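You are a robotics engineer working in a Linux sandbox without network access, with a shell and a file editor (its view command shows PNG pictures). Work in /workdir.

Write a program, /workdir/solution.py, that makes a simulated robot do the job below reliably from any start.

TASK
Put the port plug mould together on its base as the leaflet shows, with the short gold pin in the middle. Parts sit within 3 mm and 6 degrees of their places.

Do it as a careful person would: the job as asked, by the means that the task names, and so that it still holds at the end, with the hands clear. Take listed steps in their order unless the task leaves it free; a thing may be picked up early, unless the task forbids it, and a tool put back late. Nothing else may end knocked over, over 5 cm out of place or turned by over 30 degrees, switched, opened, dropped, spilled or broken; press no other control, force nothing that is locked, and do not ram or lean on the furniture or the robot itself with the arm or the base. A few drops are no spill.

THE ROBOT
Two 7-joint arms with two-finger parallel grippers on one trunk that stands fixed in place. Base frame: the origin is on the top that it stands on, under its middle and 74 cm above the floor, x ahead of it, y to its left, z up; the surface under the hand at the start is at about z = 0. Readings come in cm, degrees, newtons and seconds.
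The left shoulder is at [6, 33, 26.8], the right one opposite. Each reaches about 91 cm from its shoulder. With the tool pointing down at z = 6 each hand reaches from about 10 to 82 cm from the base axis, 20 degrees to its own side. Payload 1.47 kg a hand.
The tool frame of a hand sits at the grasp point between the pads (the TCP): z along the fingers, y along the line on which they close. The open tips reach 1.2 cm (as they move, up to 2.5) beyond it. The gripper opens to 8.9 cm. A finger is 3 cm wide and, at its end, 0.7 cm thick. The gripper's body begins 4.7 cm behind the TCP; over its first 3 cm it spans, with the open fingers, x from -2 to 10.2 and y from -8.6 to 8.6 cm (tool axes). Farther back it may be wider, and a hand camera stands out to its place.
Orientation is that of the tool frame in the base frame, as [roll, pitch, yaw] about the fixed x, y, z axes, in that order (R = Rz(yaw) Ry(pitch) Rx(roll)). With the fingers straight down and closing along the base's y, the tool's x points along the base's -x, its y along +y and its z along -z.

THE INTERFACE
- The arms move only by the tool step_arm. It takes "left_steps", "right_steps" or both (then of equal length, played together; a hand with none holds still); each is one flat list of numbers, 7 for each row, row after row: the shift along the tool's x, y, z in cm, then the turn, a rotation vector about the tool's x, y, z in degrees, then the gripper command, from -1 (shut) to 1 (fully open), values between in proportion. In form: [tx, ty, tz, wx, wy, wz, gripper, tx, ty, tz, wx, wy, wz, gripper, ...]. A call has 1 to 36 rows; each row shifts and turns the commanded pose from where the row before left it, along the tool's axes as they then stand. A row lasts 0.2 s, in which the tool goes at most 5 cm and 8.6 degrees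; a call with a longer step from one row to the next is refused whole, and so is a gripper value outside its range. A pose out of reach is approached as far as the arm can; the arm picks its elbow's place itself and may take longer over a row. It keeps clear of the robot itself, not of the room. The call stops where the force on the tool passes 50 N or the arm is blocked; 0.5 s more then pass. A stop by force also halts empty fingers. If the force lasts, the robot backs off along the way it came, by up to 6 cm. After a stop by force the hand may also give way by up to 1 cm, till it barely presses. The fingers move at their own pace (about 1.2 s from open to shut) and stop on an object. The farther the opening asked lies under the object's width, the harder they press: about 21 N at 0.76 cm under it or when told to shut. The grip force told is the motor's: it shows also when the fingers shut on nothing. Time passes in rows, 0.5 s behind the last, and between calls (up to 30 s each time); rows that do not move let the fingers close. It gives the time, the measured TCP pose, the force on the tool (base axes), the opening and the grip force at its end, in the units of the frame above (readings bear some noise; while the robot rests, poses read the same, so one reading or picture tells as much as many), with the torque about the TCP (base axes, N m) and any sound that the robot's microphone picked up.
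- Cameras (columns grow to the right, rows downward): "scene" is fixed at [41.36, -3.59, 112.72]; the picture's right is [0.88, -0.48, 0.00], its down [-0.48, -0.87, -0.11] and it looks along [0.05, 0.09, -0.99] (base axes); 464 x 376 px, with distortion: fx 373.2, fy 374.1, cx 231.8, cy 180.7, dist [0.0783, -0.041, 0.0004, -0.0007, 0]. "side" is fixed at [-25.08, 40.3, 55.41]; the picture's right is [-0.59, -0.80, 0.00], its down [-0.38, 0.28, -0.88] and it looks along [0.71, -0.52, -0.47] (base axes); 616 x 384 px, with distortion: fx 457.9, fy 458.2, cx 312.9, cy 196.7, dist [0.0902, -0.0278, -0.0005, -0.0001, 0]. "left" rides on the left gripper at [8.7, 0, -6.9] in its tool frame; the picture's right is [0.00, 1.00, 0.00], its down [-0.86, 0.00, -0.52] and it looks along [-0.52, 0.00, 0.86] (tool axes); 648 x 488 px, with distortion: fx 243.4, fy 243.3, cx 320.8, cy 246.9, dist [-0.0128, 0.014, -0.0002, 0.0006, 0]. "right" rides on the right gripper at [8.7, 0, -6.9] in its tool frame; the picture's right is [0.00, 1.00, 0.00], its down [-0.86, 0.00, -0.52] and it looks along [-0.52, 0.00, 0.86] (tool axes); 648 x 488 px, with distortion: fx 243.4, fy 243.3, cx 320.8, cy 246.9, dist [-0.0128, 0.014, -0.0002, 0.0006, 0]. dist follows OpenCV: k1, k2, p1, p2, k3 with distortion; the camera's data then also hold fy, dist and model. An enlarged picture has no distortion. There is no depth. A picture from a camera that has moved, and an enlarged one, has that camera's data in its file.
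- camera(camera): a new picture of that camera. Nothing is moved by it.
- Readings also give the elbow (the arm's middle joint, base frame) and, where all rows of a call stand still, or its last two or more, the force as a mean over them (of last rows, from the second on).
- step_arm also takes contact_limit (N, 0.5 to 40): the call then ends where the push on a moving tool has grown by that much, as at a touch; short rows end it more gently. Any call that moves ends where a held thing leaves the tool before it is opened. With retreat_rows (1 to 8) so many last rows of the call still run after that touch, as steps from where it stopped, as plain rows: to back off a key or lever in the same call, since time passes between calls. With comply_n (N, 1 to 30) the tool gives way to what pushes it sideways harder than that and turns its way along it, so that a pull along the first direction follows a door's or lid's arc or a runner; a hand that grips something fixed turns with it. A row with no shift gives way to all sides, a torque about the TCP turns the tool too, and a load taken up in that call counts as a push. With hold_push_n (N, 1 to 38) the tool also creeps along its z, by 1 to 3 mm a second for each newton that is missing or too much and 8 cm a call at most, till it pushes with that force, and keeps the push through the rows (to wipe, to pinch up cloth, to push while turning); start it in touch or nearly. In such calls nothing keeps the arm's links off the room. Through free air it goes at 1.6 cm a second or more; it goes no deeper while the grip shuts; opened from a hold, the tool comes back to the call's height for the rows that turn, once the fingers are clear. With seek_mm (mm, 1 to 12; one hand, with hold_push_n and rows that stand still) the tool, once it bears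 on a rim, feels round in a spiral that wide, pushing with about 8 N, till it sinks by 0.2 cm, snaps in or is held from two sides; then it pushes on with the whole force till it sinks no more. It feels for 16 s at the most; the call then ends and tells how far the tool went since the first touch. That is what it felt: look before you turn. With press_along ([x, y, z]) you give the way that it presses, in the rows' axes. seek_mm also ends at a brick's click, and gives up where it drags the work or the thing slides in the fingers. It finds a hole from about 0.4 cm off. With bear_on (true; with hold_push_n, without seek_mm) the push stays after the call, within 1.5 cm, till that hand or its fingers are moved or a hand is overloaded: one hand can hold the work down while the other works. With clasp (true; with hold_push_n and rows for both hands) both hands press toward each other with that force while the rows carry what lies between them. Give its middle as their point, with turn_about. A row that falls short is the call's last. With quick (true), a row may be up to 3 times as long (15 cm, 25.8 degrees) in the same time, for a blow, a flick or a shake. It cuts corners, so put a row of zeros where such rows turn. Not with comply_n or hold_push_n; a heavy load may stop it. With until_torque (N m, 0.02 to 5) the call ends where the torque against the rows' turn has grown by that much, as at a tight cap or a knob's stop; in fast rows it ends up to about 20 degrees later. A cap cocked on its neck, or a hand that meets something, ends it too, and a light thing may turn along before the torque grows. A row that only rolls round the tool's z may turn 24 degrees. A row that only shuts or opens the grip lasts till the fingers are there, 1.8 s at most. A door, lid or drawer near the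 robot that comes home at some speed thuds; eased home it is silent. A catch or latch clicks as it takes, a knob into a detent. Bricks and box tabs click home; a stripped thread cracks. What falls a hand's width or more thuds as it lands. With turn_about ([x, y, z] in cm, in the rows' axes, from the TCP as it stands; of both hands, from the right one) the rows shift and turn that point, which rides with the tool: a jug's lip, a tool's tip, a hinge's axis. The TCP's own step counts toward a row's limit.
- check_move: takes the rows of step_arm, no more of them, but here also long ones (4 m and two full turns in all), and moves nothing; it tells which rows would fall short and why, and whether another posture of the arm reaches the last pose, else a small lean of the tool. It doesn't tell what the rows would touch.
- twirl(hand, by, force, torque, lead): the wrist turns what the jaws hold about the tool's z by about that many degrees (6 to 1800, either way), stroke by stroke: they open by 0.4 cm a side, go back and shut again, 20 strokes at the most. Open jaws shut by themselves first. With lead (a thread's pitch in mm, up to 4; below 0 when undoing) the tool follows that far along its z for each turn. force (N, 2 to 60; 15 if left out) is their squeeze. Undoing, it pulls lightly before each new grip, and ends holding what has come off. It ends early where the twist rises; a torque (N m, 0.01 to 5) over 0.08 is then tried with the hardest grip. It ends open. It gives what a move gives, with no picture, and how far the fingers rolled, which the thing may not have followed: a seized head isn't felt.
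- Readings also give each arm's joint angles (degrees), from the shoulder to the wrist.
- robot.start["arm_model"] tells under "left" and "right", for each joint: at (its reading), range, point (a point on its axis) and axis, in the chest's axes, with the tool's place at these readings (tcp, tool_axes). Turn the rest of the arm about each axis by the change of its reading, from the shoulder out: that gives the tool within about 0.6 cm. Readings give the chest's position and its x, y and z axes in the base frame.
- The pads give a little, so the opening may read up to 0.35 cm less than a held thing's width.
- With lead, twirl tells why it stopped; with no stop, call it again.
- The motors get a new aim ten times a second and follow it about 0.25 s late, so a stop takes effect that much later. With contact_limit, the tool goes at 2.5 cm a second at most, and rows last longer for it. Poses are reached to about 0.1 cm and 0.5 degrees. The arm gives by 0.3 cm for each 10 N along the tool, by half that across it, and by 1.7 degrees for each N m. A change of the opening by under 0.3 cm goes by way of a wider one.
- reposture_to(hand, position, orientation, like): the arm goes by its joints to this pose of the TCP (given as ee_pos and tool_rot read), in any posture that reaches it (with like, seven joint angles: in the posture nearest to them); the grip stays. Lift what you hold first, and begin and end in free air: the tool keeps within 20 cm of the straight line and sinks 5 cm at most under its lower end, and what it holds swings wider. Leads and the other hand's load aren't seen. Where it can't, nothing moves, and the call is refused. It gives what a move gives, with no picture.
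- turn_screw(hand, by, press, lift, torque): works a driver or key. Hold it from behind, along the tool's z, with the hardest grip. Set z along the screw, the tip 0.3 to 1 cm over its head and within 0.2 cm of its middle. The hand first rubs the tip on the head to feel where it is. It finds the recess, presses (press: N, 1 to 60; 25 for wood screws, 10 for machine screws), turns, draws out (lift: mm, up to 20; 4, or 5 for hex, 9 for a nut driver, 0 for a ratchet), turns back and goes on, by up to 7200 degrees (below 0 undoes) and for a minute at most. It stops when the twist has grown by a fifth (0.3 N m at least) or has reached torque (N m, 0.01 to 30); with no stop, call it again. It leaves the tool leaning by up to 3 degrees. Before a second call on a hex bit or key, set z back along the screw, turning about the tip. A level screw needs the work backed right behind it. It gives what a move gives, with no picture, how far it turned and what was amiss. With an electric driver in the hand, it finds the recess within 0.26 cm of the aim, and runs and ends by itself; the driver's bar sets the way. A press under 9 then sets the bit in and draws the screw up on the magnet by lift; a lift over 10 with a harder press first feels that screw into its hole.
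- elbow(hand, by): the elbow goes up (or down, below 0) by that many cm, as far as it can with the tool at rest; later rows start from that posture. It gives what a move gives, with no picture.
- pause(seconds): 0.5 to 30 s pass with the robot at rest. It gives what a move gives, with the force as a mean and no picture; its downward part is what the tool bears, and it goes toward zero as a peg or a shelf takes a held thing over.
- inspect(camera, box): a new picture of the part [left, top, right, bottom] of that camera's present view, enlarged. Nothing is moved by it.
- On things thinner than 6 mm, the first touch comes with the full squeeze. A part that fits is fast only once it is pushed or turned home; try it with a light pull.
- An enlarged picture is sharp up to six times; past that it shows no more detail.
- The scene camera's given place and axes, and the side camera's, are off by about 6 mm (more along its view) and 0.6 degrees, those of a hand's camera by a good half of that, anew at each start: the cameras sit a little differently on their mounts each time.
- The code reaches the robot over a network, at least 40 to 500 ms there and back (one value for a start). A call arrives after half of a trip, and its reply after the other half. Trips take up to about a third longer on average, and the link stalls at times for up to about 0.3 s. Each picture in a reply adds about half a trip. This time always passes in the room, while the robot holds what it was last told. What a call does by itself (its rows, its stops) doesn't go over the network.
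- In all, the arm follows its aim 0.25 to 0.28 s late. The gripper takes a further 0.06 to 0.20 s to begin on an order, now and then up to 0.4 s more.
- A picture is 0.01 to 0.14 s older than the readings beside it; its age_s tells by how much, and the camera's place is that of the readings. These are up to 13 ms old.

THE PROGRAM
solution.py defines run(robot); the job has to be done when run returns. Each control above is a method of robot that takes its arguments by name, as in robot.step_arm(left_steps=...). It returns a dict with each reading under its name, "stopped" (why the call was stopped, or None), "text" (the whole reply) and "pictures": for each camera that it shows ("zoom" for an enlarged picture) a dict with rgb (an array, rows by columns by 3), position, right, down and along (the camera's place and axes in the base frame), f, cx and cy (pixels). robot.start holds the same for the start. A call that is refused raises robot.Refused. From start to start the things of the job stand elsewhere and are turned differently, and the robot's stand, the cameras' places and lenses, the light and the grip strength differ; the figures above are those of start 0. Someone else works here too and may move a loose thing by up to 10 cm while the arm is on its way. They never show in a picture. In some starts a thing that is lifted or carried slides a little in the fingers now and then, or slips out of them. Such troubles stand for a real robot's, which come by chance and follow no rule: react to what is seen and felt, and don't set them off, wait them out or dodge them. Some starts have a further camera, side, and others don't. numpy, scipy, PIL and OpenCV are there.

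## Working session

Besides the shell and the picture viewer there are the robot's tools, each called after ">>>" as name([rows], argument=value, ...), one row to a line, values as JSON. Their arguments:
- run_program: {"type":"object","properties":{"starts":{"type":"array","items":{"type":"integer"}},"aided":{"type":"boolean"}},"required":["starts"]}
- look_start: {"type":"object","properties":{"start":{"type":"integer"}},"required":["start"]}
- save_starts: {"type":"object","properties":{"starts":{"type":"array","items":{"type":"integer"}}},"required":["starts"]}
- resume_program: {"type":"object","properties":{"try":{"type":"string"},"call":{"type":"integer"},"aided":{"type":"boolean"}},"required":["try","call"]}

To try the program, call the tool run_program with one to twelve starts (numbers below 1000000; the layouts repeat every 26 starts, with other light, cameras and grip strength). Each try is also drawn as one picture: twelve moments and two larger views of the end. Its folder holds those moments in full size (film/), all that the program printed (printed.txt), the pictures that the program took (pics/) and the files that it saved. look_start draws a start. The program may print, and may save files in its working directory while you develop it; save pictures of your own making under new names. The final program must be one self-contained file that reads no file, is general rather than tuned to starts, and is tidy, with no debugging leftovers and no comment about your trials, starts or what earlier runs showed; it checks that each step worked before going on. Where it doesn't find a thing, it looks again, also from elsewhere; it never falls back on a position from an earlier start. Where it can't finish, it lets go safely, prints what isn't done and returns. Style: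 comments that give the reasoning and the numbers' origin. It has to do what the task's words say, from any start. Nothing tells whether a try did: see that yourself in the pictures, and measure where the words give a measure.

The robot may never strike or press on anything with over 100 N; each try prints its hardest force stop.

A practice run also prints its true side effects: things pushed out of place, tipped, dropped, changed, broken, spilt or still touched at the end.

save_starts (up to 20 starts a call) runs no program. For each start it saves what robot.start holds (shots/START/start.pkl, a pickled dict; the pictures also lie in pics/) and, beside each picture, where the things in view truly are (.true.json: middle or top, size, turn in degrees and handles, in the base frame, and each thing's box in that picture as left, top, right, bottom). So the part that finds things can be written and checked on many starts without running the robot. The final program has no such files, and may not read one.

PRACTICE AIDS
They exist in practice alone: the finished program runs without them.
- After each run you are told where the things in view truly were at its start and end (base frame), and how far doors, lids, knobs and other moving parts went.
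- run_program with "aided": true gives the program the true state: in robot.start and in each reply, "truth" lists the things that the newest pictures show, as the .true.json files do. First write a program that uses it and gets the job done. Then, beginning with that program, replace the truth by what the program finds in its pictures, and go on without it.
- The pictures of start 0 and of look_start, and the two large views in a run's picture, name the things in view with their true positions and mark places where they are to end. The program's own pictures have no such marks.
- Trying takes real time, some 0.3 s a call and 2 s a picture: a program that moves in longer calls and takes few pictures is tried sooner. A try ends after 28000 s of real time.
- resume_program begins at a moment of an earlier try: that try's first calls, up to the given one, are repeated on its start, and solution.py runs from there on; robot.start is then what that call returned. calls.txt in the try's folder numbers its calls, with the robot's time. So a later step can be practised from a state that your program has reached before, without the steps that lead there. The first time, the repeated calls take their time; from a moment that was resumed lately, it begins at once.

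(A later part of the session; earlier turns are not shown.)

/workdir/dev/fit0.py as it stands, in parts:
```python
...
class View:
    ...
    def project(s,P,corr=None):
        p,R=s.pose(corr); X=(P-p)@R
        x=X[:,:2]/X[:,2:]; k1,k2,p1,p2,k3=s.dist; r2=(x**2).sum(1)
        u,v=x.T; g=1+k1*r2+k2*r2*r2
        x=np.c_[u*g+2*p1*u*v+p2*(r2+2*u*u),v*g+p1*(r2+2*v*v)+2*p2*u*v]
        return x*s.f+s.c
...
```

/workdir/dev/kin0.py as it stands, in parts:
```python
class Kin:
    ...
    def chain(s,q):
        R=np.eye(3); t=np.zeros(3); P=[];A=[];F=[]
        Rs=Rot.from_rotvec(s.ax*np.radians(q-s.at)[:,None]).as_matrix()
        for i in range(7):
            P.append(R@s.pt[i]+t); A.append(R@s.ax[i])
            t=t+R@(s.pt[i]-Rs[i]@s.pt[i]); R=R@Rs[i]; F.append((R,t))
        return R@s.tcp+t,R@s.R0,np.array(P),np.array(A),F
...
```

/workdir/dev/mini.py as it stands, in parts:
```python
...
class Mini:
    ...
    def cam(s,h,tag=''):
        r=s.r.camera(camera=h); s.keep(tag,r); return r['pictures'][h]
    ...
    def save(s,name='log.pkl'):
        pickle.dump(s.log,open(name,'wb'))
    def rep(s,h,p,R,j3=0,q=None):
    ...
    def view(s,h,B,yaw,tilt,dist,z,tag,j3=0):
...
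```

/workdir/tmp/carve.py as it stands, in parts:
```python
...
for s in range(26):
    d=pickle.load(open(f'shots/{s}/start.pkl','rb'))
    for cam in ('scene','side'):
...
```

View /workdir/tmp/a.png

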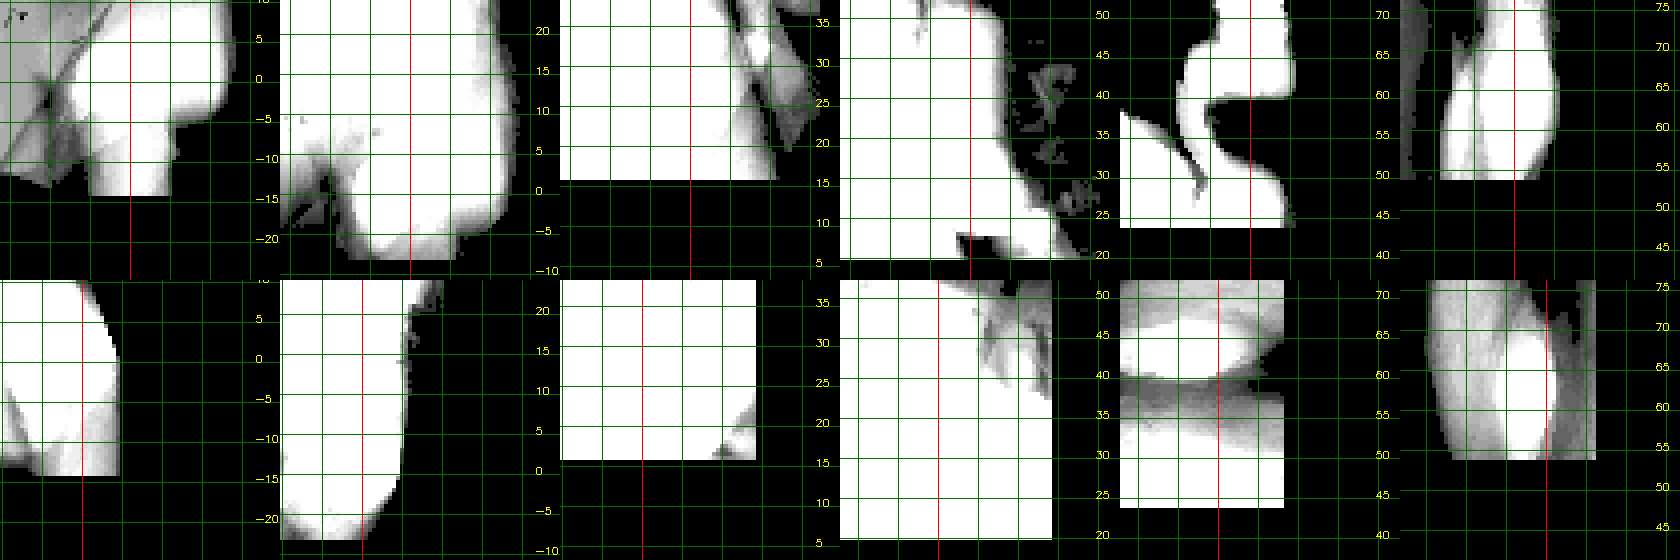

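```bash
cd /workdir; cat dev/mini.py dev/kin0.py > solution.py; cat >> solution.py <<'EOF'
def run(robot):
    m=Mini(robot); m.K={h:Kin(robot.start,h) for h in ('left','right')}
    S=robot.start['pictures']
    T={}
    for t in robot.start['truth']: T.setdefault(t['name'],[]).append(t)
    def joints(h,q):
        p,R=m.K[h].chain(np.array(q,float))[:2]
        return m.rep(h,p,R,q=np.array(q,float))
    joints('right',[30,-10,0,85,0,100,-120])
    joints('right',[20,0,0,55,0,110,-90])
    for q in ([30,50,0,45,0,60,0],[30,75,0,15,0,60,0],[15,75,90,45,0,70,0],[35,60,0,45,90,90,0]):
        joints('left',q)
        m.cam('scene','arm'); m.cam('side','armside')
    joints('left',[30,10,0,100,0,70,0])
    for name,z,views in [('ejector plate',4,[(0,0),(60,10),(110,0)]),('retainer plate',4,[(0,0),(60,10),(-40,0)]),('core plate',3,[(-30,0),(0,10),(-60,10)]),('spacer block',5,[(90,0),(180,0),(135,20),(30,-15)]),('sprue puller',2.5,[(90,0),(10,0),(135,20),(30,-15)])]:
        t=min(T[name],key=lambda t:np.hypot(t['centre'][0]-6,t['centre'][1]-33))
        c=np.array(t['centre'])
        for yaw,tilt in views:
            m.view('left',c,yaw,tilt,31,z,name)
    for yaw,tilt in [(0,0),(60,0),(120,0),(180,0),(90,20),(-40,15)]:
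        m.view('left',[48,2,4],yaw,tilt,33,2.2,'base')
    m.save()
EOF
```

```text
(no output)
```

>>> run_program(starts=[5], aided=true)

```text
start 5: the program ran to its end; ended at 86 s after 66 calls; force stops 0; side effects: none; picture: runs/006_start5/film.png
truly, at the start (base frame, cm): ejector plate middle [69.2, 5.3, 0.6], turned 161.0 degrees; retainer plate middle [66.0, -6.0, 0.5], turned 96.0 degrees; core plate middle [68.7, -16.4, 0.9], turned -177.0 degrees; cavity plate middle [68.8, 25.2, 1.1], turned -74.0 degrees; cover plate middle [49.5, 18.9, 0.6], turned -161.0 degrees; sprue puller middle [34.2, -12.8, 5.4], turned 163.0 degrees; spacer block middle [31.1, 0.5, 2.3], turned 91.0 degrees; ejector pin middle [38.6, -14.0, 6.0], turned 163.0 degrees; return spring middle [15.2, -11.0, 1.2], turned -161.0 degrees; core insert middle [50.0, 7.5, 1.0], turned 157.0 degrees; spacer block middle [46.2, -9.5, 2.3], turned -160.0 degrees; ejector pin middle [29.9, -11.5, 6.0], turned 163.0 degrees; return spring middle [4.4, -6.7, 1.2], turned 56.0 degrees; core insert middle [45.6, -18.0, 1.0], turned -56.0 degrees; sprue bush middle [7.8, -18.8, 2.3], turned -68.0 degrees; locating ring middle [11.4, 13.9, 0.6], turned 75.0 degrees
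truly, at the end (base frame, cm): ejector plate middle [69.2, 5.3, 0.6], turned 161.0 degrees; retainer plate middle [66.0, -6.0, 0.5], turned 96.0 degrees; core plate middle [68.7, -16.4, 0.9], turned -177.0 degrees; cavity plate middle [68.8, 25.2, 1.1], turned -74.0 degrees; cover plate middle [49.5, 18.9, 0.6], turned -161.0 degrees; sprue puller middle [34.2, -12.8, 5.4], turned 163.0 degrees; spacer block middle [31.1, 0.5, 2.3], turned 91.0 degrees; ejector pin middle [38.6, -14.0, 6.0], turned 163.0 degrees; return spring middle [15.2, -11.0, 1.2], turned -161.0 degrees; core insert middle [50.0, 7.5, 1.0], turned 157.0 degrees; spacer block middle [46.2, -9.5, 2.3], turned -160.0 degrees; ejector pin middle [29.9, -11.5, 6.0], turned 163.0 degrees; return spring middle [4.4, -6.7, 1.2], turned 56.0 degrees; core insert middle [45.6, -18.0, 1.0], turned -56.0 degrees; sprue bush middle [7.8, -18.8, 2.3], turned -68.0 degrees; locating ring middle [11.4, 13.9, 0.6], turned 75.0 degrees
t 3.1 real 1.7
rep left [61.8  5.3 20.2] err [ 0.05 -0.02  0.01] [0.1 0.  0. ] dq [-1.   0.2  1.5 -0.3 -0.9  0.2  0.5] None dt 3.9 real 2.6
rep left [67.3  1.9 21.2] err [-0.   -0.02 -0.1 ] [-0.05 -0.09  0.02] dq [ 1.  -0.1 -2.8  0.4  2.4 -0.2 -0.8] None dt 2.1 real 1.4
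no ik [71.73778946 -1.67251925 20.236     ]
rep left [58.6 -6.  20.1] err [-0.03  0.02 -0.02] [-0.1 -0.1 -0.1] dq [-0.7 -0.3  1.   0.5 -0.7 -0.4  0.2] None dt 2.1 real 1.2
no ik [64.05124104 -9.37534952 21.12615452]
rep left [60.3 -1.2 20.1] err [-0.02 -0.02  0.01] [-0.06 -0.08 -0.1 ] dq [ 1.3  0.  -1.9  0.   1.2 -0.1 -0.6] None dt 7.2 real 5.7
no ik [ 62.2740915 -12.69       20.536    ]
no ik [ 64.80248209 -16.4         21.52615452]
no ik [ 66.75124104 -13.02465048  21.52615452]
rep left [31.1 -6.9 21.9] err [-0.02 -0.04  0.03] [-0.2 -0.1  0.2] dq [-7.4 -0.2  7.5  0.2 -0.1 -0.2  0.2] None dt 5.0 real 3.3
rep left [38.5  0.5 21.9] err [ 0.04  0.07 -0.04] [-0.1 -0.1  0.3] dq [-2.7 -0.   2.6  0.1 -0.  -0.2  0.2] None dt 2.5 real 1.6
rep left [31.3  0.3 23.3] err [-0.05 -0.01  0.  ] [ 0.13 -0.13 -0.23] dq [-0.2  0.   0.4 -0.1 -0.1  0.1 -0.1] None dt 1.7 real 1.2
rep left [20.5 -5.6 19.3] err [-0.01  0.02 -0.05] [-0.07 -0.27 -0.25] dq [-6.2 -0.1  6.1  0.3  0.3 -0.3 -0.4] None dt 2.5 real 1.6
rep left [ 34.2 -20.2  25. ] err [ 0.08 -0.01  0.01] [ 0.2 -0.1  0.4] dq [ 0.   0.3  0.  -0.4 -0.1  0.4  0.4] None dt 2.0 real 1.4
rep left [ 26.9 -14.1  25. ] err [-0.06 -0.01 -0.06] [ 0.12 -0.08 -0.2 ] dq [-1.1  0.1  1.3 -0.  -0.3 -0.   0. ] None dt 2.5 real 1.6
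rep left [ 34.4 -13.   26.4] err [ 0.04  0.04 -0.02] [-0.13  0.13  0.13] dq [ 2.1 -0.1 -2.3  0.2  0.2 -0.2  0. ] None dt 3.5 real 2.6
rep left [ 23.6 -18.9  22.4] err [-0.05 -0.05 -0.01] [ 0.03  0.13 -0.27] dq [-4.3  0.1  5.1 -0.2 -1.6  0.4  0.7] None dt 2.7 real 1.9
rep left [39.5  2.  25.3] err [-0.01  0.08 -0.04] [-0.1  0.2  0.2] dq [ 4.3 -0.  -4.4 -0.  -0.1  0.   0.1] None dt 2.4 real 1.8
rep left [43.8 -5.3 25.3] err [-0.03 -0.01  0.  ] [ 0.19  0.12 -0.1 ] dq [-1.9  0.1  2.2 -0.2 -0.6  0.3  0.4] None dt 2.3 real 1.4
rep left [52.2 -5.3 25.3] err [ 0.06 -0.03 -0.04] [ 0.22  0.01 -0.  ] dq [ 1.   0.3 -1.3 -0.5  0.4  0.3 -0.3] None dt 2.1 real 1.4
rep left [56.5  2.  25.3] err [ 0.01  0.01 -0.03] [-0.   0.1  0. ] dq [ 0.7  0.1 -1.  -0.2  0.4  0.2 -0.4] None dt 2.0 real 1.1
rep left [48.   1.4 27. ] err [-0.03 -0.    0.02] [ 0.2  -0.09 -0.17] dq [-3.  -0.   3.1 -0.1 -0.2  0.1  0. ] None dt 3.0 real 2.1
no ik [45.97269133  3.70111396 26.81019366]
```

```bash
cd /workdir; head -8 runs/006_start5/printed.txt | cut -c1-200; cat > tmp/armov.py <<'EOF'
exec(open('dev/mini.py').read()); exec(open('dev/kin0.py').read()); exec(open('dev/fit0.py').read())
from PIL import Image
# (link, x, y, z, r) in the zero pose of the right arm, relative to the shoulder
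exec(open('tmp/spheres.py').read())
d=pickle.load(open('shots/5/start.pkl','rb'))
L=pickle.load(open('runs/006_start5/log.pkl','rb'))
ims=[]
for tag,r,last in L:
    if tag not in('arm','armside'): continue
    pic=list(r['pictures'].values())[0]; v=View(pic); S=1.7 if tag=='arm' else 1.28
    im=cv2.resize(pic['rgb'],None,fx=S,fy=S,interpolation=cv2.INTER_CUBIC)
    for h in ('left','right'):
        K=Kin(d,h); F0=K.chain(np.zeros(7))[4]; F=K.chain(np.array(last[h+'_joint angles']))[4]
        m=np.zeros(im.shape[:2],np.uint8)
        for k,x,y,z,rad in SPH:
            X=np.array([[x,y,z]])*[1,1 if h=='right' else -1,1]+K.pt[0]
            if k>=0: X=(X-F0[k][1])@F0[k][0]; X=X@F[k][0].T+F[k][1]
            dep=((X-v.p0)@v.R0[:,2])[0]
            if dep<10: continue
            uv=v.project(X)[0]*S
            cv2.circle(m,tuple(int(a) for a in uv),int(rad*v.f[0]/dep*S),255,-1)
        cv2.drawContours(im,cv2.findContours(m,cv2.RETR_LIST,1)[0],-1,(255,0,255),1)
    ims.append(im)
a=ims[0::2]; b=[x[:,:a[0].shape[1]] for x in ims[1::2]]
b=[np.pad(x,((0,0),(0,a[0].shape[1]-x.shape[1]),(0,0))) for x in b]
Image.fromarray(np.vstack([np.hstack(a[:2]),np.hstack(a[2:4]),np.hstack([b[0],b[2]])])).save('tmp/a.png')
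EOF
cat > tmp/spheres.py <<'EOF'
SPH=[(-1,0,0,-22,5.2),(-1,0,0,-15,5.2),(-1,0,0,-8,5.2),(0,0,0,0,5.5),(0,0,-2,0,5.5),(1,0,7.5,0,5.5),(1,0,7,5,5.2),(1,0,4,10,5),(1,0,0,14,5),(2,0,0,20,5),(2,2.5,0,25,5),(2,5.25,0,29.3,5),(2,5.25,2,29.3,5),
(3,5.25,-7,29.3,5),(3,3,-6.5,34,5),(3,-1,-3,39,4.5),(3,-2.5,0,43,4.5),(4,-2.5,0,48,4.5),(4,-2.5,-3,52,4),(4,-2.5,-7,57,3),(4,-2.5,-7,63.5,3.5),(5,-2.5,0,63.5,4.5),(5,-10.1,0,63.5,4.5),(5,-10.1,0,69,4.5),(6,-10.1,0,76,5),(6,-10.1,0,80,5)]
EOF
python3 tmp/armov.py
```

```text
rep right [ 41.4 -12.6  49. ] err [-0.02 -0.03  0.02] [ 0.15  0.14 -0.01] dq [ 0.   0.  -0.1  0.   0.2  0.1 -0.1] None dt 1.3 real 0.9
rep right [ 46.  -18.4  60.2] err [ 0.05 -0.03  0.03] [ 0.06  0.13 -0.2 ] dq [ 3.7  0.4 -3.8 -0.6  0.1  0.3  0.1] None dt 1.4 real 0.9
rep left [73.5 -6.  27.2] err [ 0.04  0.02 -0.06] [ 0.28 -0.04  0.03] dq [ 0.2  0.4 -0.5 -0.7  0.2  0.4 -0.1] None dt 3.5 real 2.7
rep left [77.7 -8.4 19.5] err [-0.03 -0.01  0.02] [-0.21  0.01 -0.1 ] dq [ 0.   0.4 -0.4 -0.7  0.6  0.3 -0.1] None dt 1.8 real 1.1
rep left [ 44.9 -28.7  41.2] err [ 0.06 -0.05  0.07] [-0.    0.09  0.15] dq [ 0.2 -1.4 -3.2 -0.2  3.6  0.  -1.2] None dt 2.9 real 1.6
rep left [ 49.5 -27.6  33.6] err [-0.02 -0.02 -0.01] [0.27 0.07 0.04] dq [ 0.2  0.  -0.5  0.   0.2  0.   0.3] None dt 3.0 real 1.7
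rep left [51.6  6.7 25.6] err [-0.03  0.04  0.01] [0.01 0.23 0.21] dq [ 2.   0.1 -2.3 -0.2  0.5  0.3 -0.2] None dt 3.1 real 1.7
rep left [61.8  5.3 20.2] err [ 0.05 -0.02  0.01] [0.1 0.  0. ] dq [-1.   0.2  1.5 -0.3 -0.9  0.2  0.5] None dt 3.9 real 2.6
```

View /workdir/tmp/a.png

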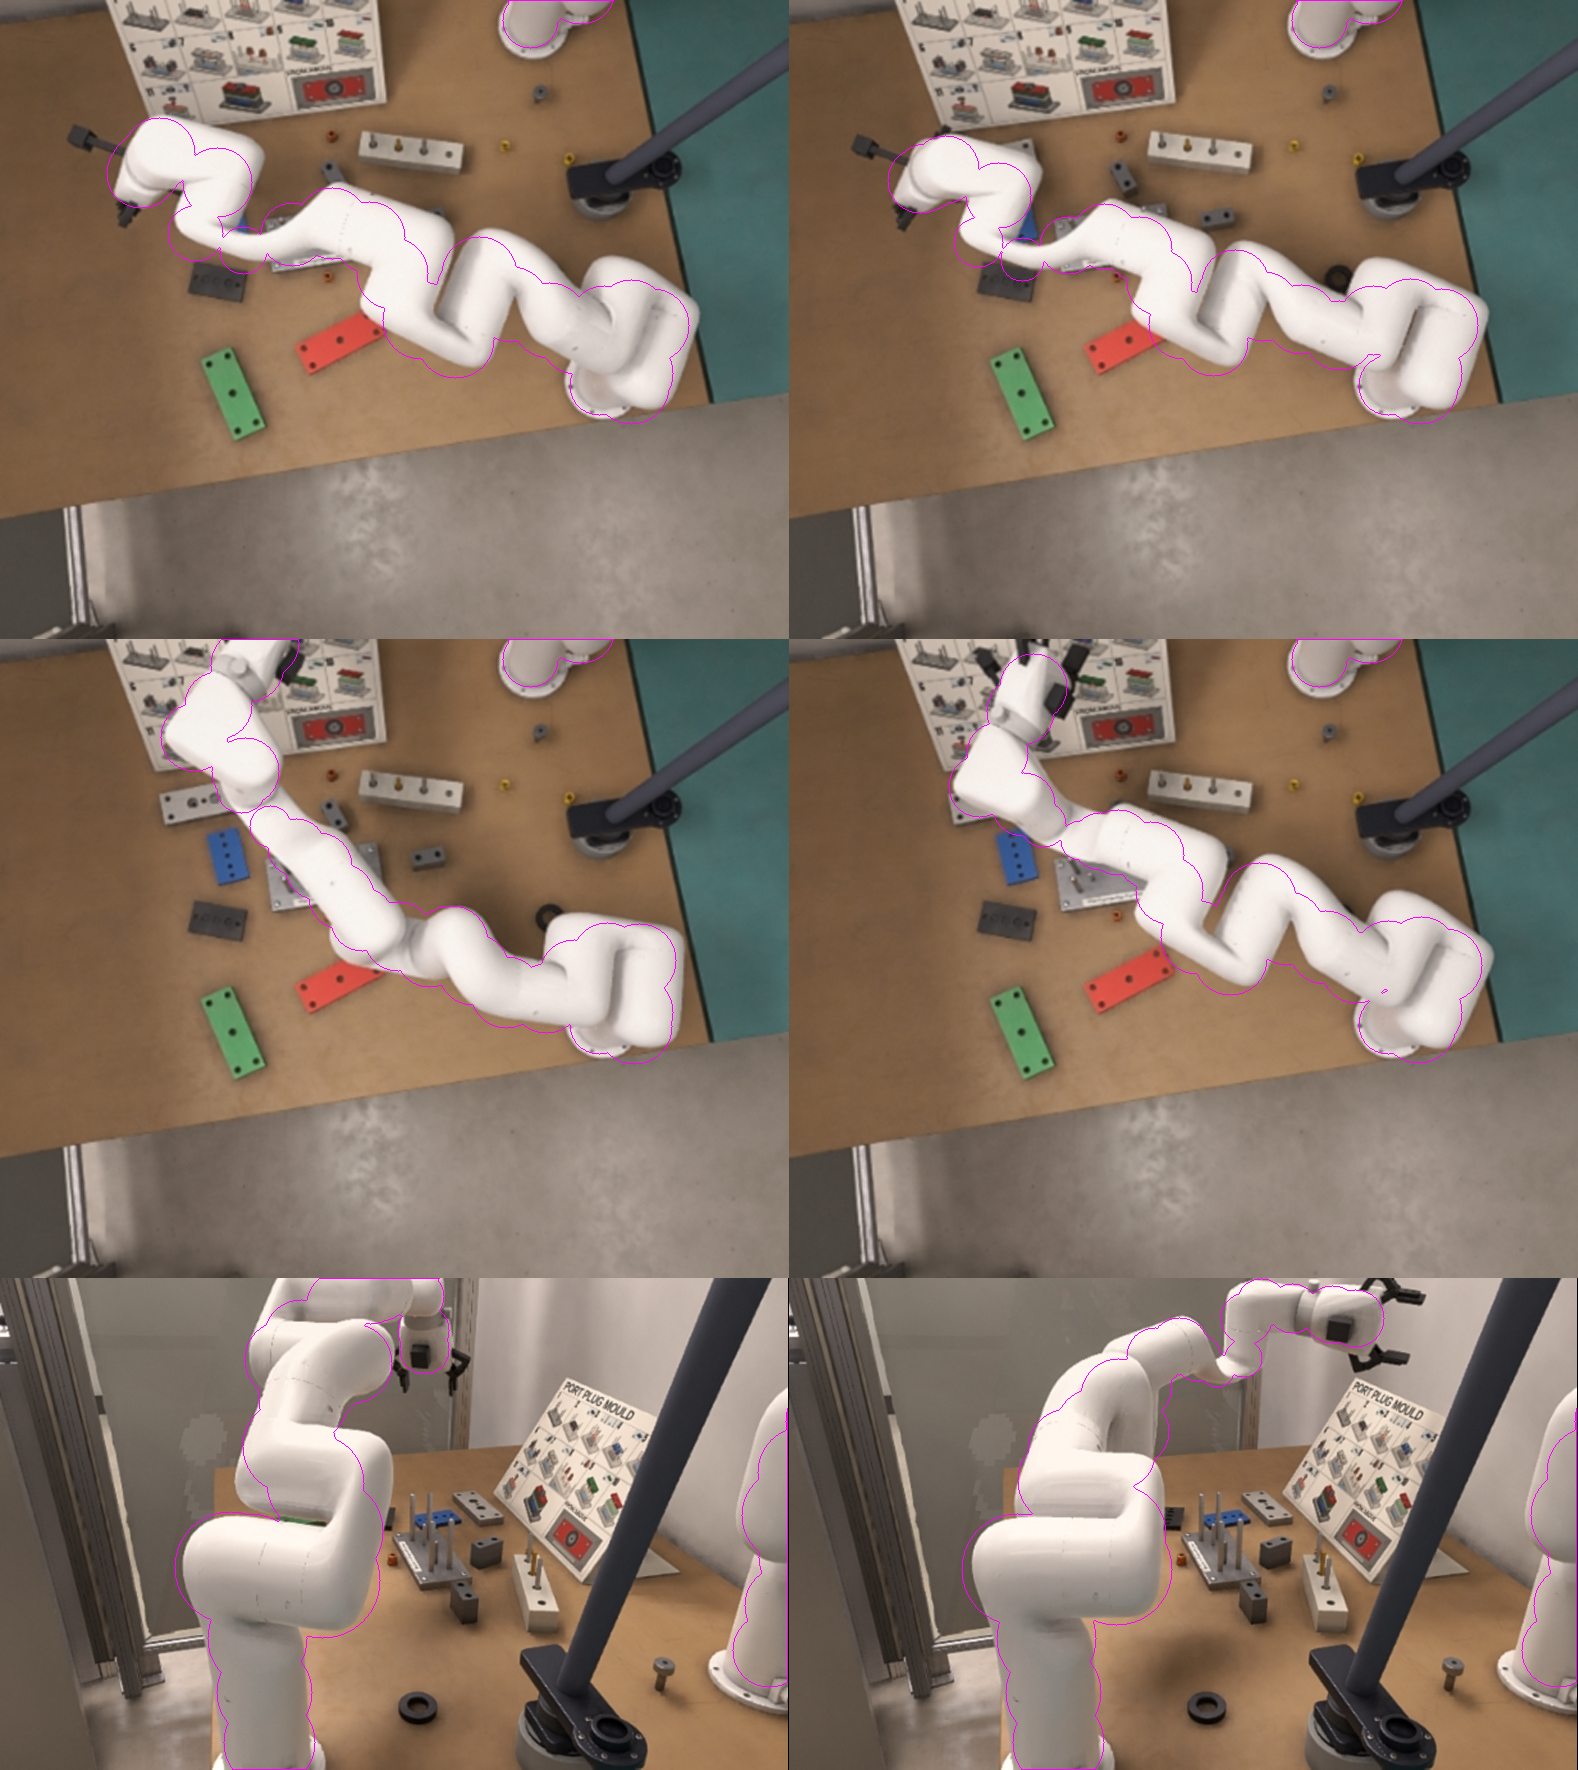

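```bash
cd /workdir; cat > tmp/top.py <<'EOF'
exec(open('dev/fit0.py').read())
from PIL import Image
import sys
xs=np.arange(-30,125,0.5); ys=np.arange(75,-75,-0.5)
X,Y=np.meshgrid(xs,ys); P=np.c_[X.ravel(),Y.ravel(),np.zeros(X.size)]
def rect(v):
    uv=v.project(P).astype(np.float32); Xc=(P-v.p0)@v.R0
    uv[(Xc[:,2]<1)|(np.hypot(Xc[:,0],Xc[:,1])>Xc[:,2]*(1.7 if v.f[0]<250 else 1))]=-9
    return cv2.remap(v.rgb,uv[:,0].reshape(X.shape),uv[:,1].reshape(X.shape),1)
ims=[]
for s in range(26):
    d=pickle.load(open(f'shots/{s}/start.pkl','rb'))
    R=[rect(View(d['pictures'][c])).astype(float) for c in ('scene','side','left','right')]
    out=R[0].copy(); have=np.zeros(X.shape,bool)
    for r in R:
        a=np.log((r[...,0]+5)/(r[...,1]+5)); b=np.log((r[...,2]+5)/(r[...,1]+5))
        t=ndi.binary_opening((a>0.15)&(a<0.45)&(b<-0.2)&(b>-0.6)&(r[...,1]>40),iterations=2)
        out[t&~have]=r[t&~have]; have|=t
    out[~have]*=0.6
    im=out.astype(np.uint8)
    for y in (-50,0,50): cv2.line(im,(0,int((75-y)*2)),(400,int((75-y)*2)),(0,255,255),1)
    for x in (0,50,100): cv2.line(im,(int((x+30)*2),0),(int((x+30)*2),300),(0,255,255),1)
    for y in (-33,33): cv2.circle(im,(72,(75-y)*2),13,(255,0,255),1)
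    cv2.putText(im,str(s),(5,20),0,0.7,(255,255,0),2)
    ims.append(im)
while len(ims)%6: ims.append(ims[0]*0)
Image.fromarray(np.vstack([np.hstack(ims[i:i+6]) for i in range(0,len(ims),6)])).save('tmp/a.png')
EOF
python3 tmp/top.py
```

```text
/workdir/tmp/top.py:7: RuntimeWarning: overflow encountered in cast
  uv=v.project(P).astype(np.float32); Xc=(P-v.p0)@v.R0
```

View /workdir/tmp/a.png

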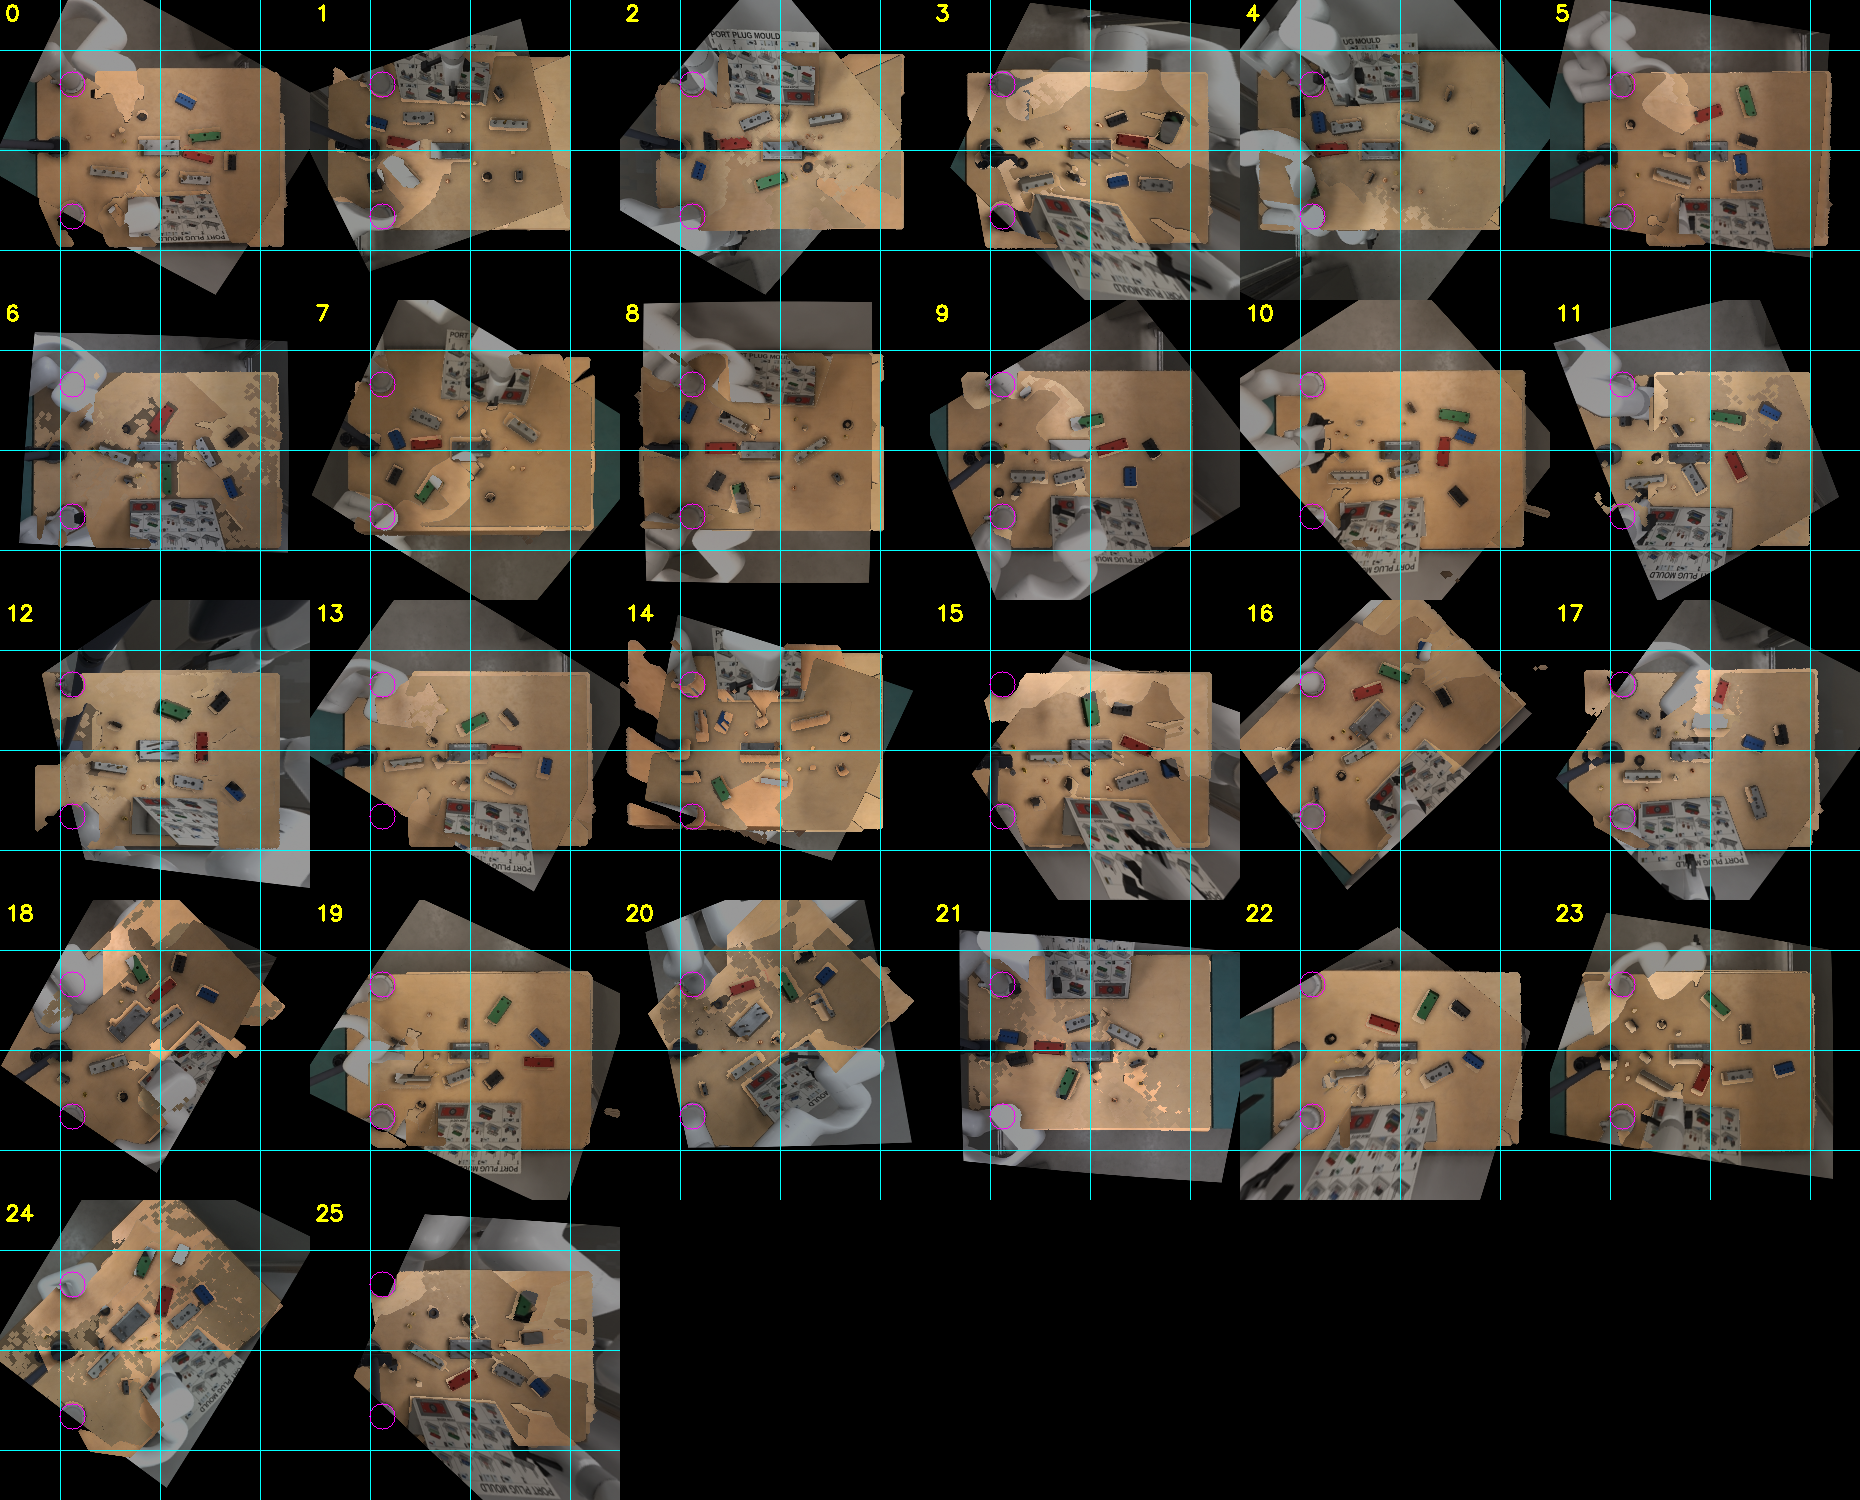

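```bash
cd /workdir
python3 -c "
from PIL import Image
import numpy as np,pickle
L=pickle.load(open('runs/006_start5/log.pkl','rb'))
print([(i,t) for i,(t,_,_) in enumerate(L)])
g=lambda n:[r['pictures']['zoom']['rgb'] for tag,r,last in L if tag==n]
a=[g('ejector plate')[0],g('retainer plate')[0],g('spacer block')[0],g('sprue puller')[0],g('sprue puller')[2],g('base')[2]]
Image.fromarray(np.vstack([np.hstack(a[:3]),np.hstack(a[3:6])])).save('tmp/a.png')
"
```

```text
[(0, 'arm'), (1, 'armside'), (2, 'arm'), (3, 'armside'), (4, 'arm'), (5, 'armside'), (6, 'arm'), (7, 'armside'), (8, 'ejector plate'), (9, 'ejector plate'), (10, 'retainer plate'), (11, 'retainer plate'), (12, 'spacer block'), (13, 'spacer block'), (14, 'spacer block'), (15, 'spacer block'), (16, 'sprue puller'), (17, 'sprue puller'), (18, 'sprue puller'), (19, 'sprue puller'), (20, 'base'), (21, 'base'), (22, 'base'), (23, 'base'), (24, 'base')]
```

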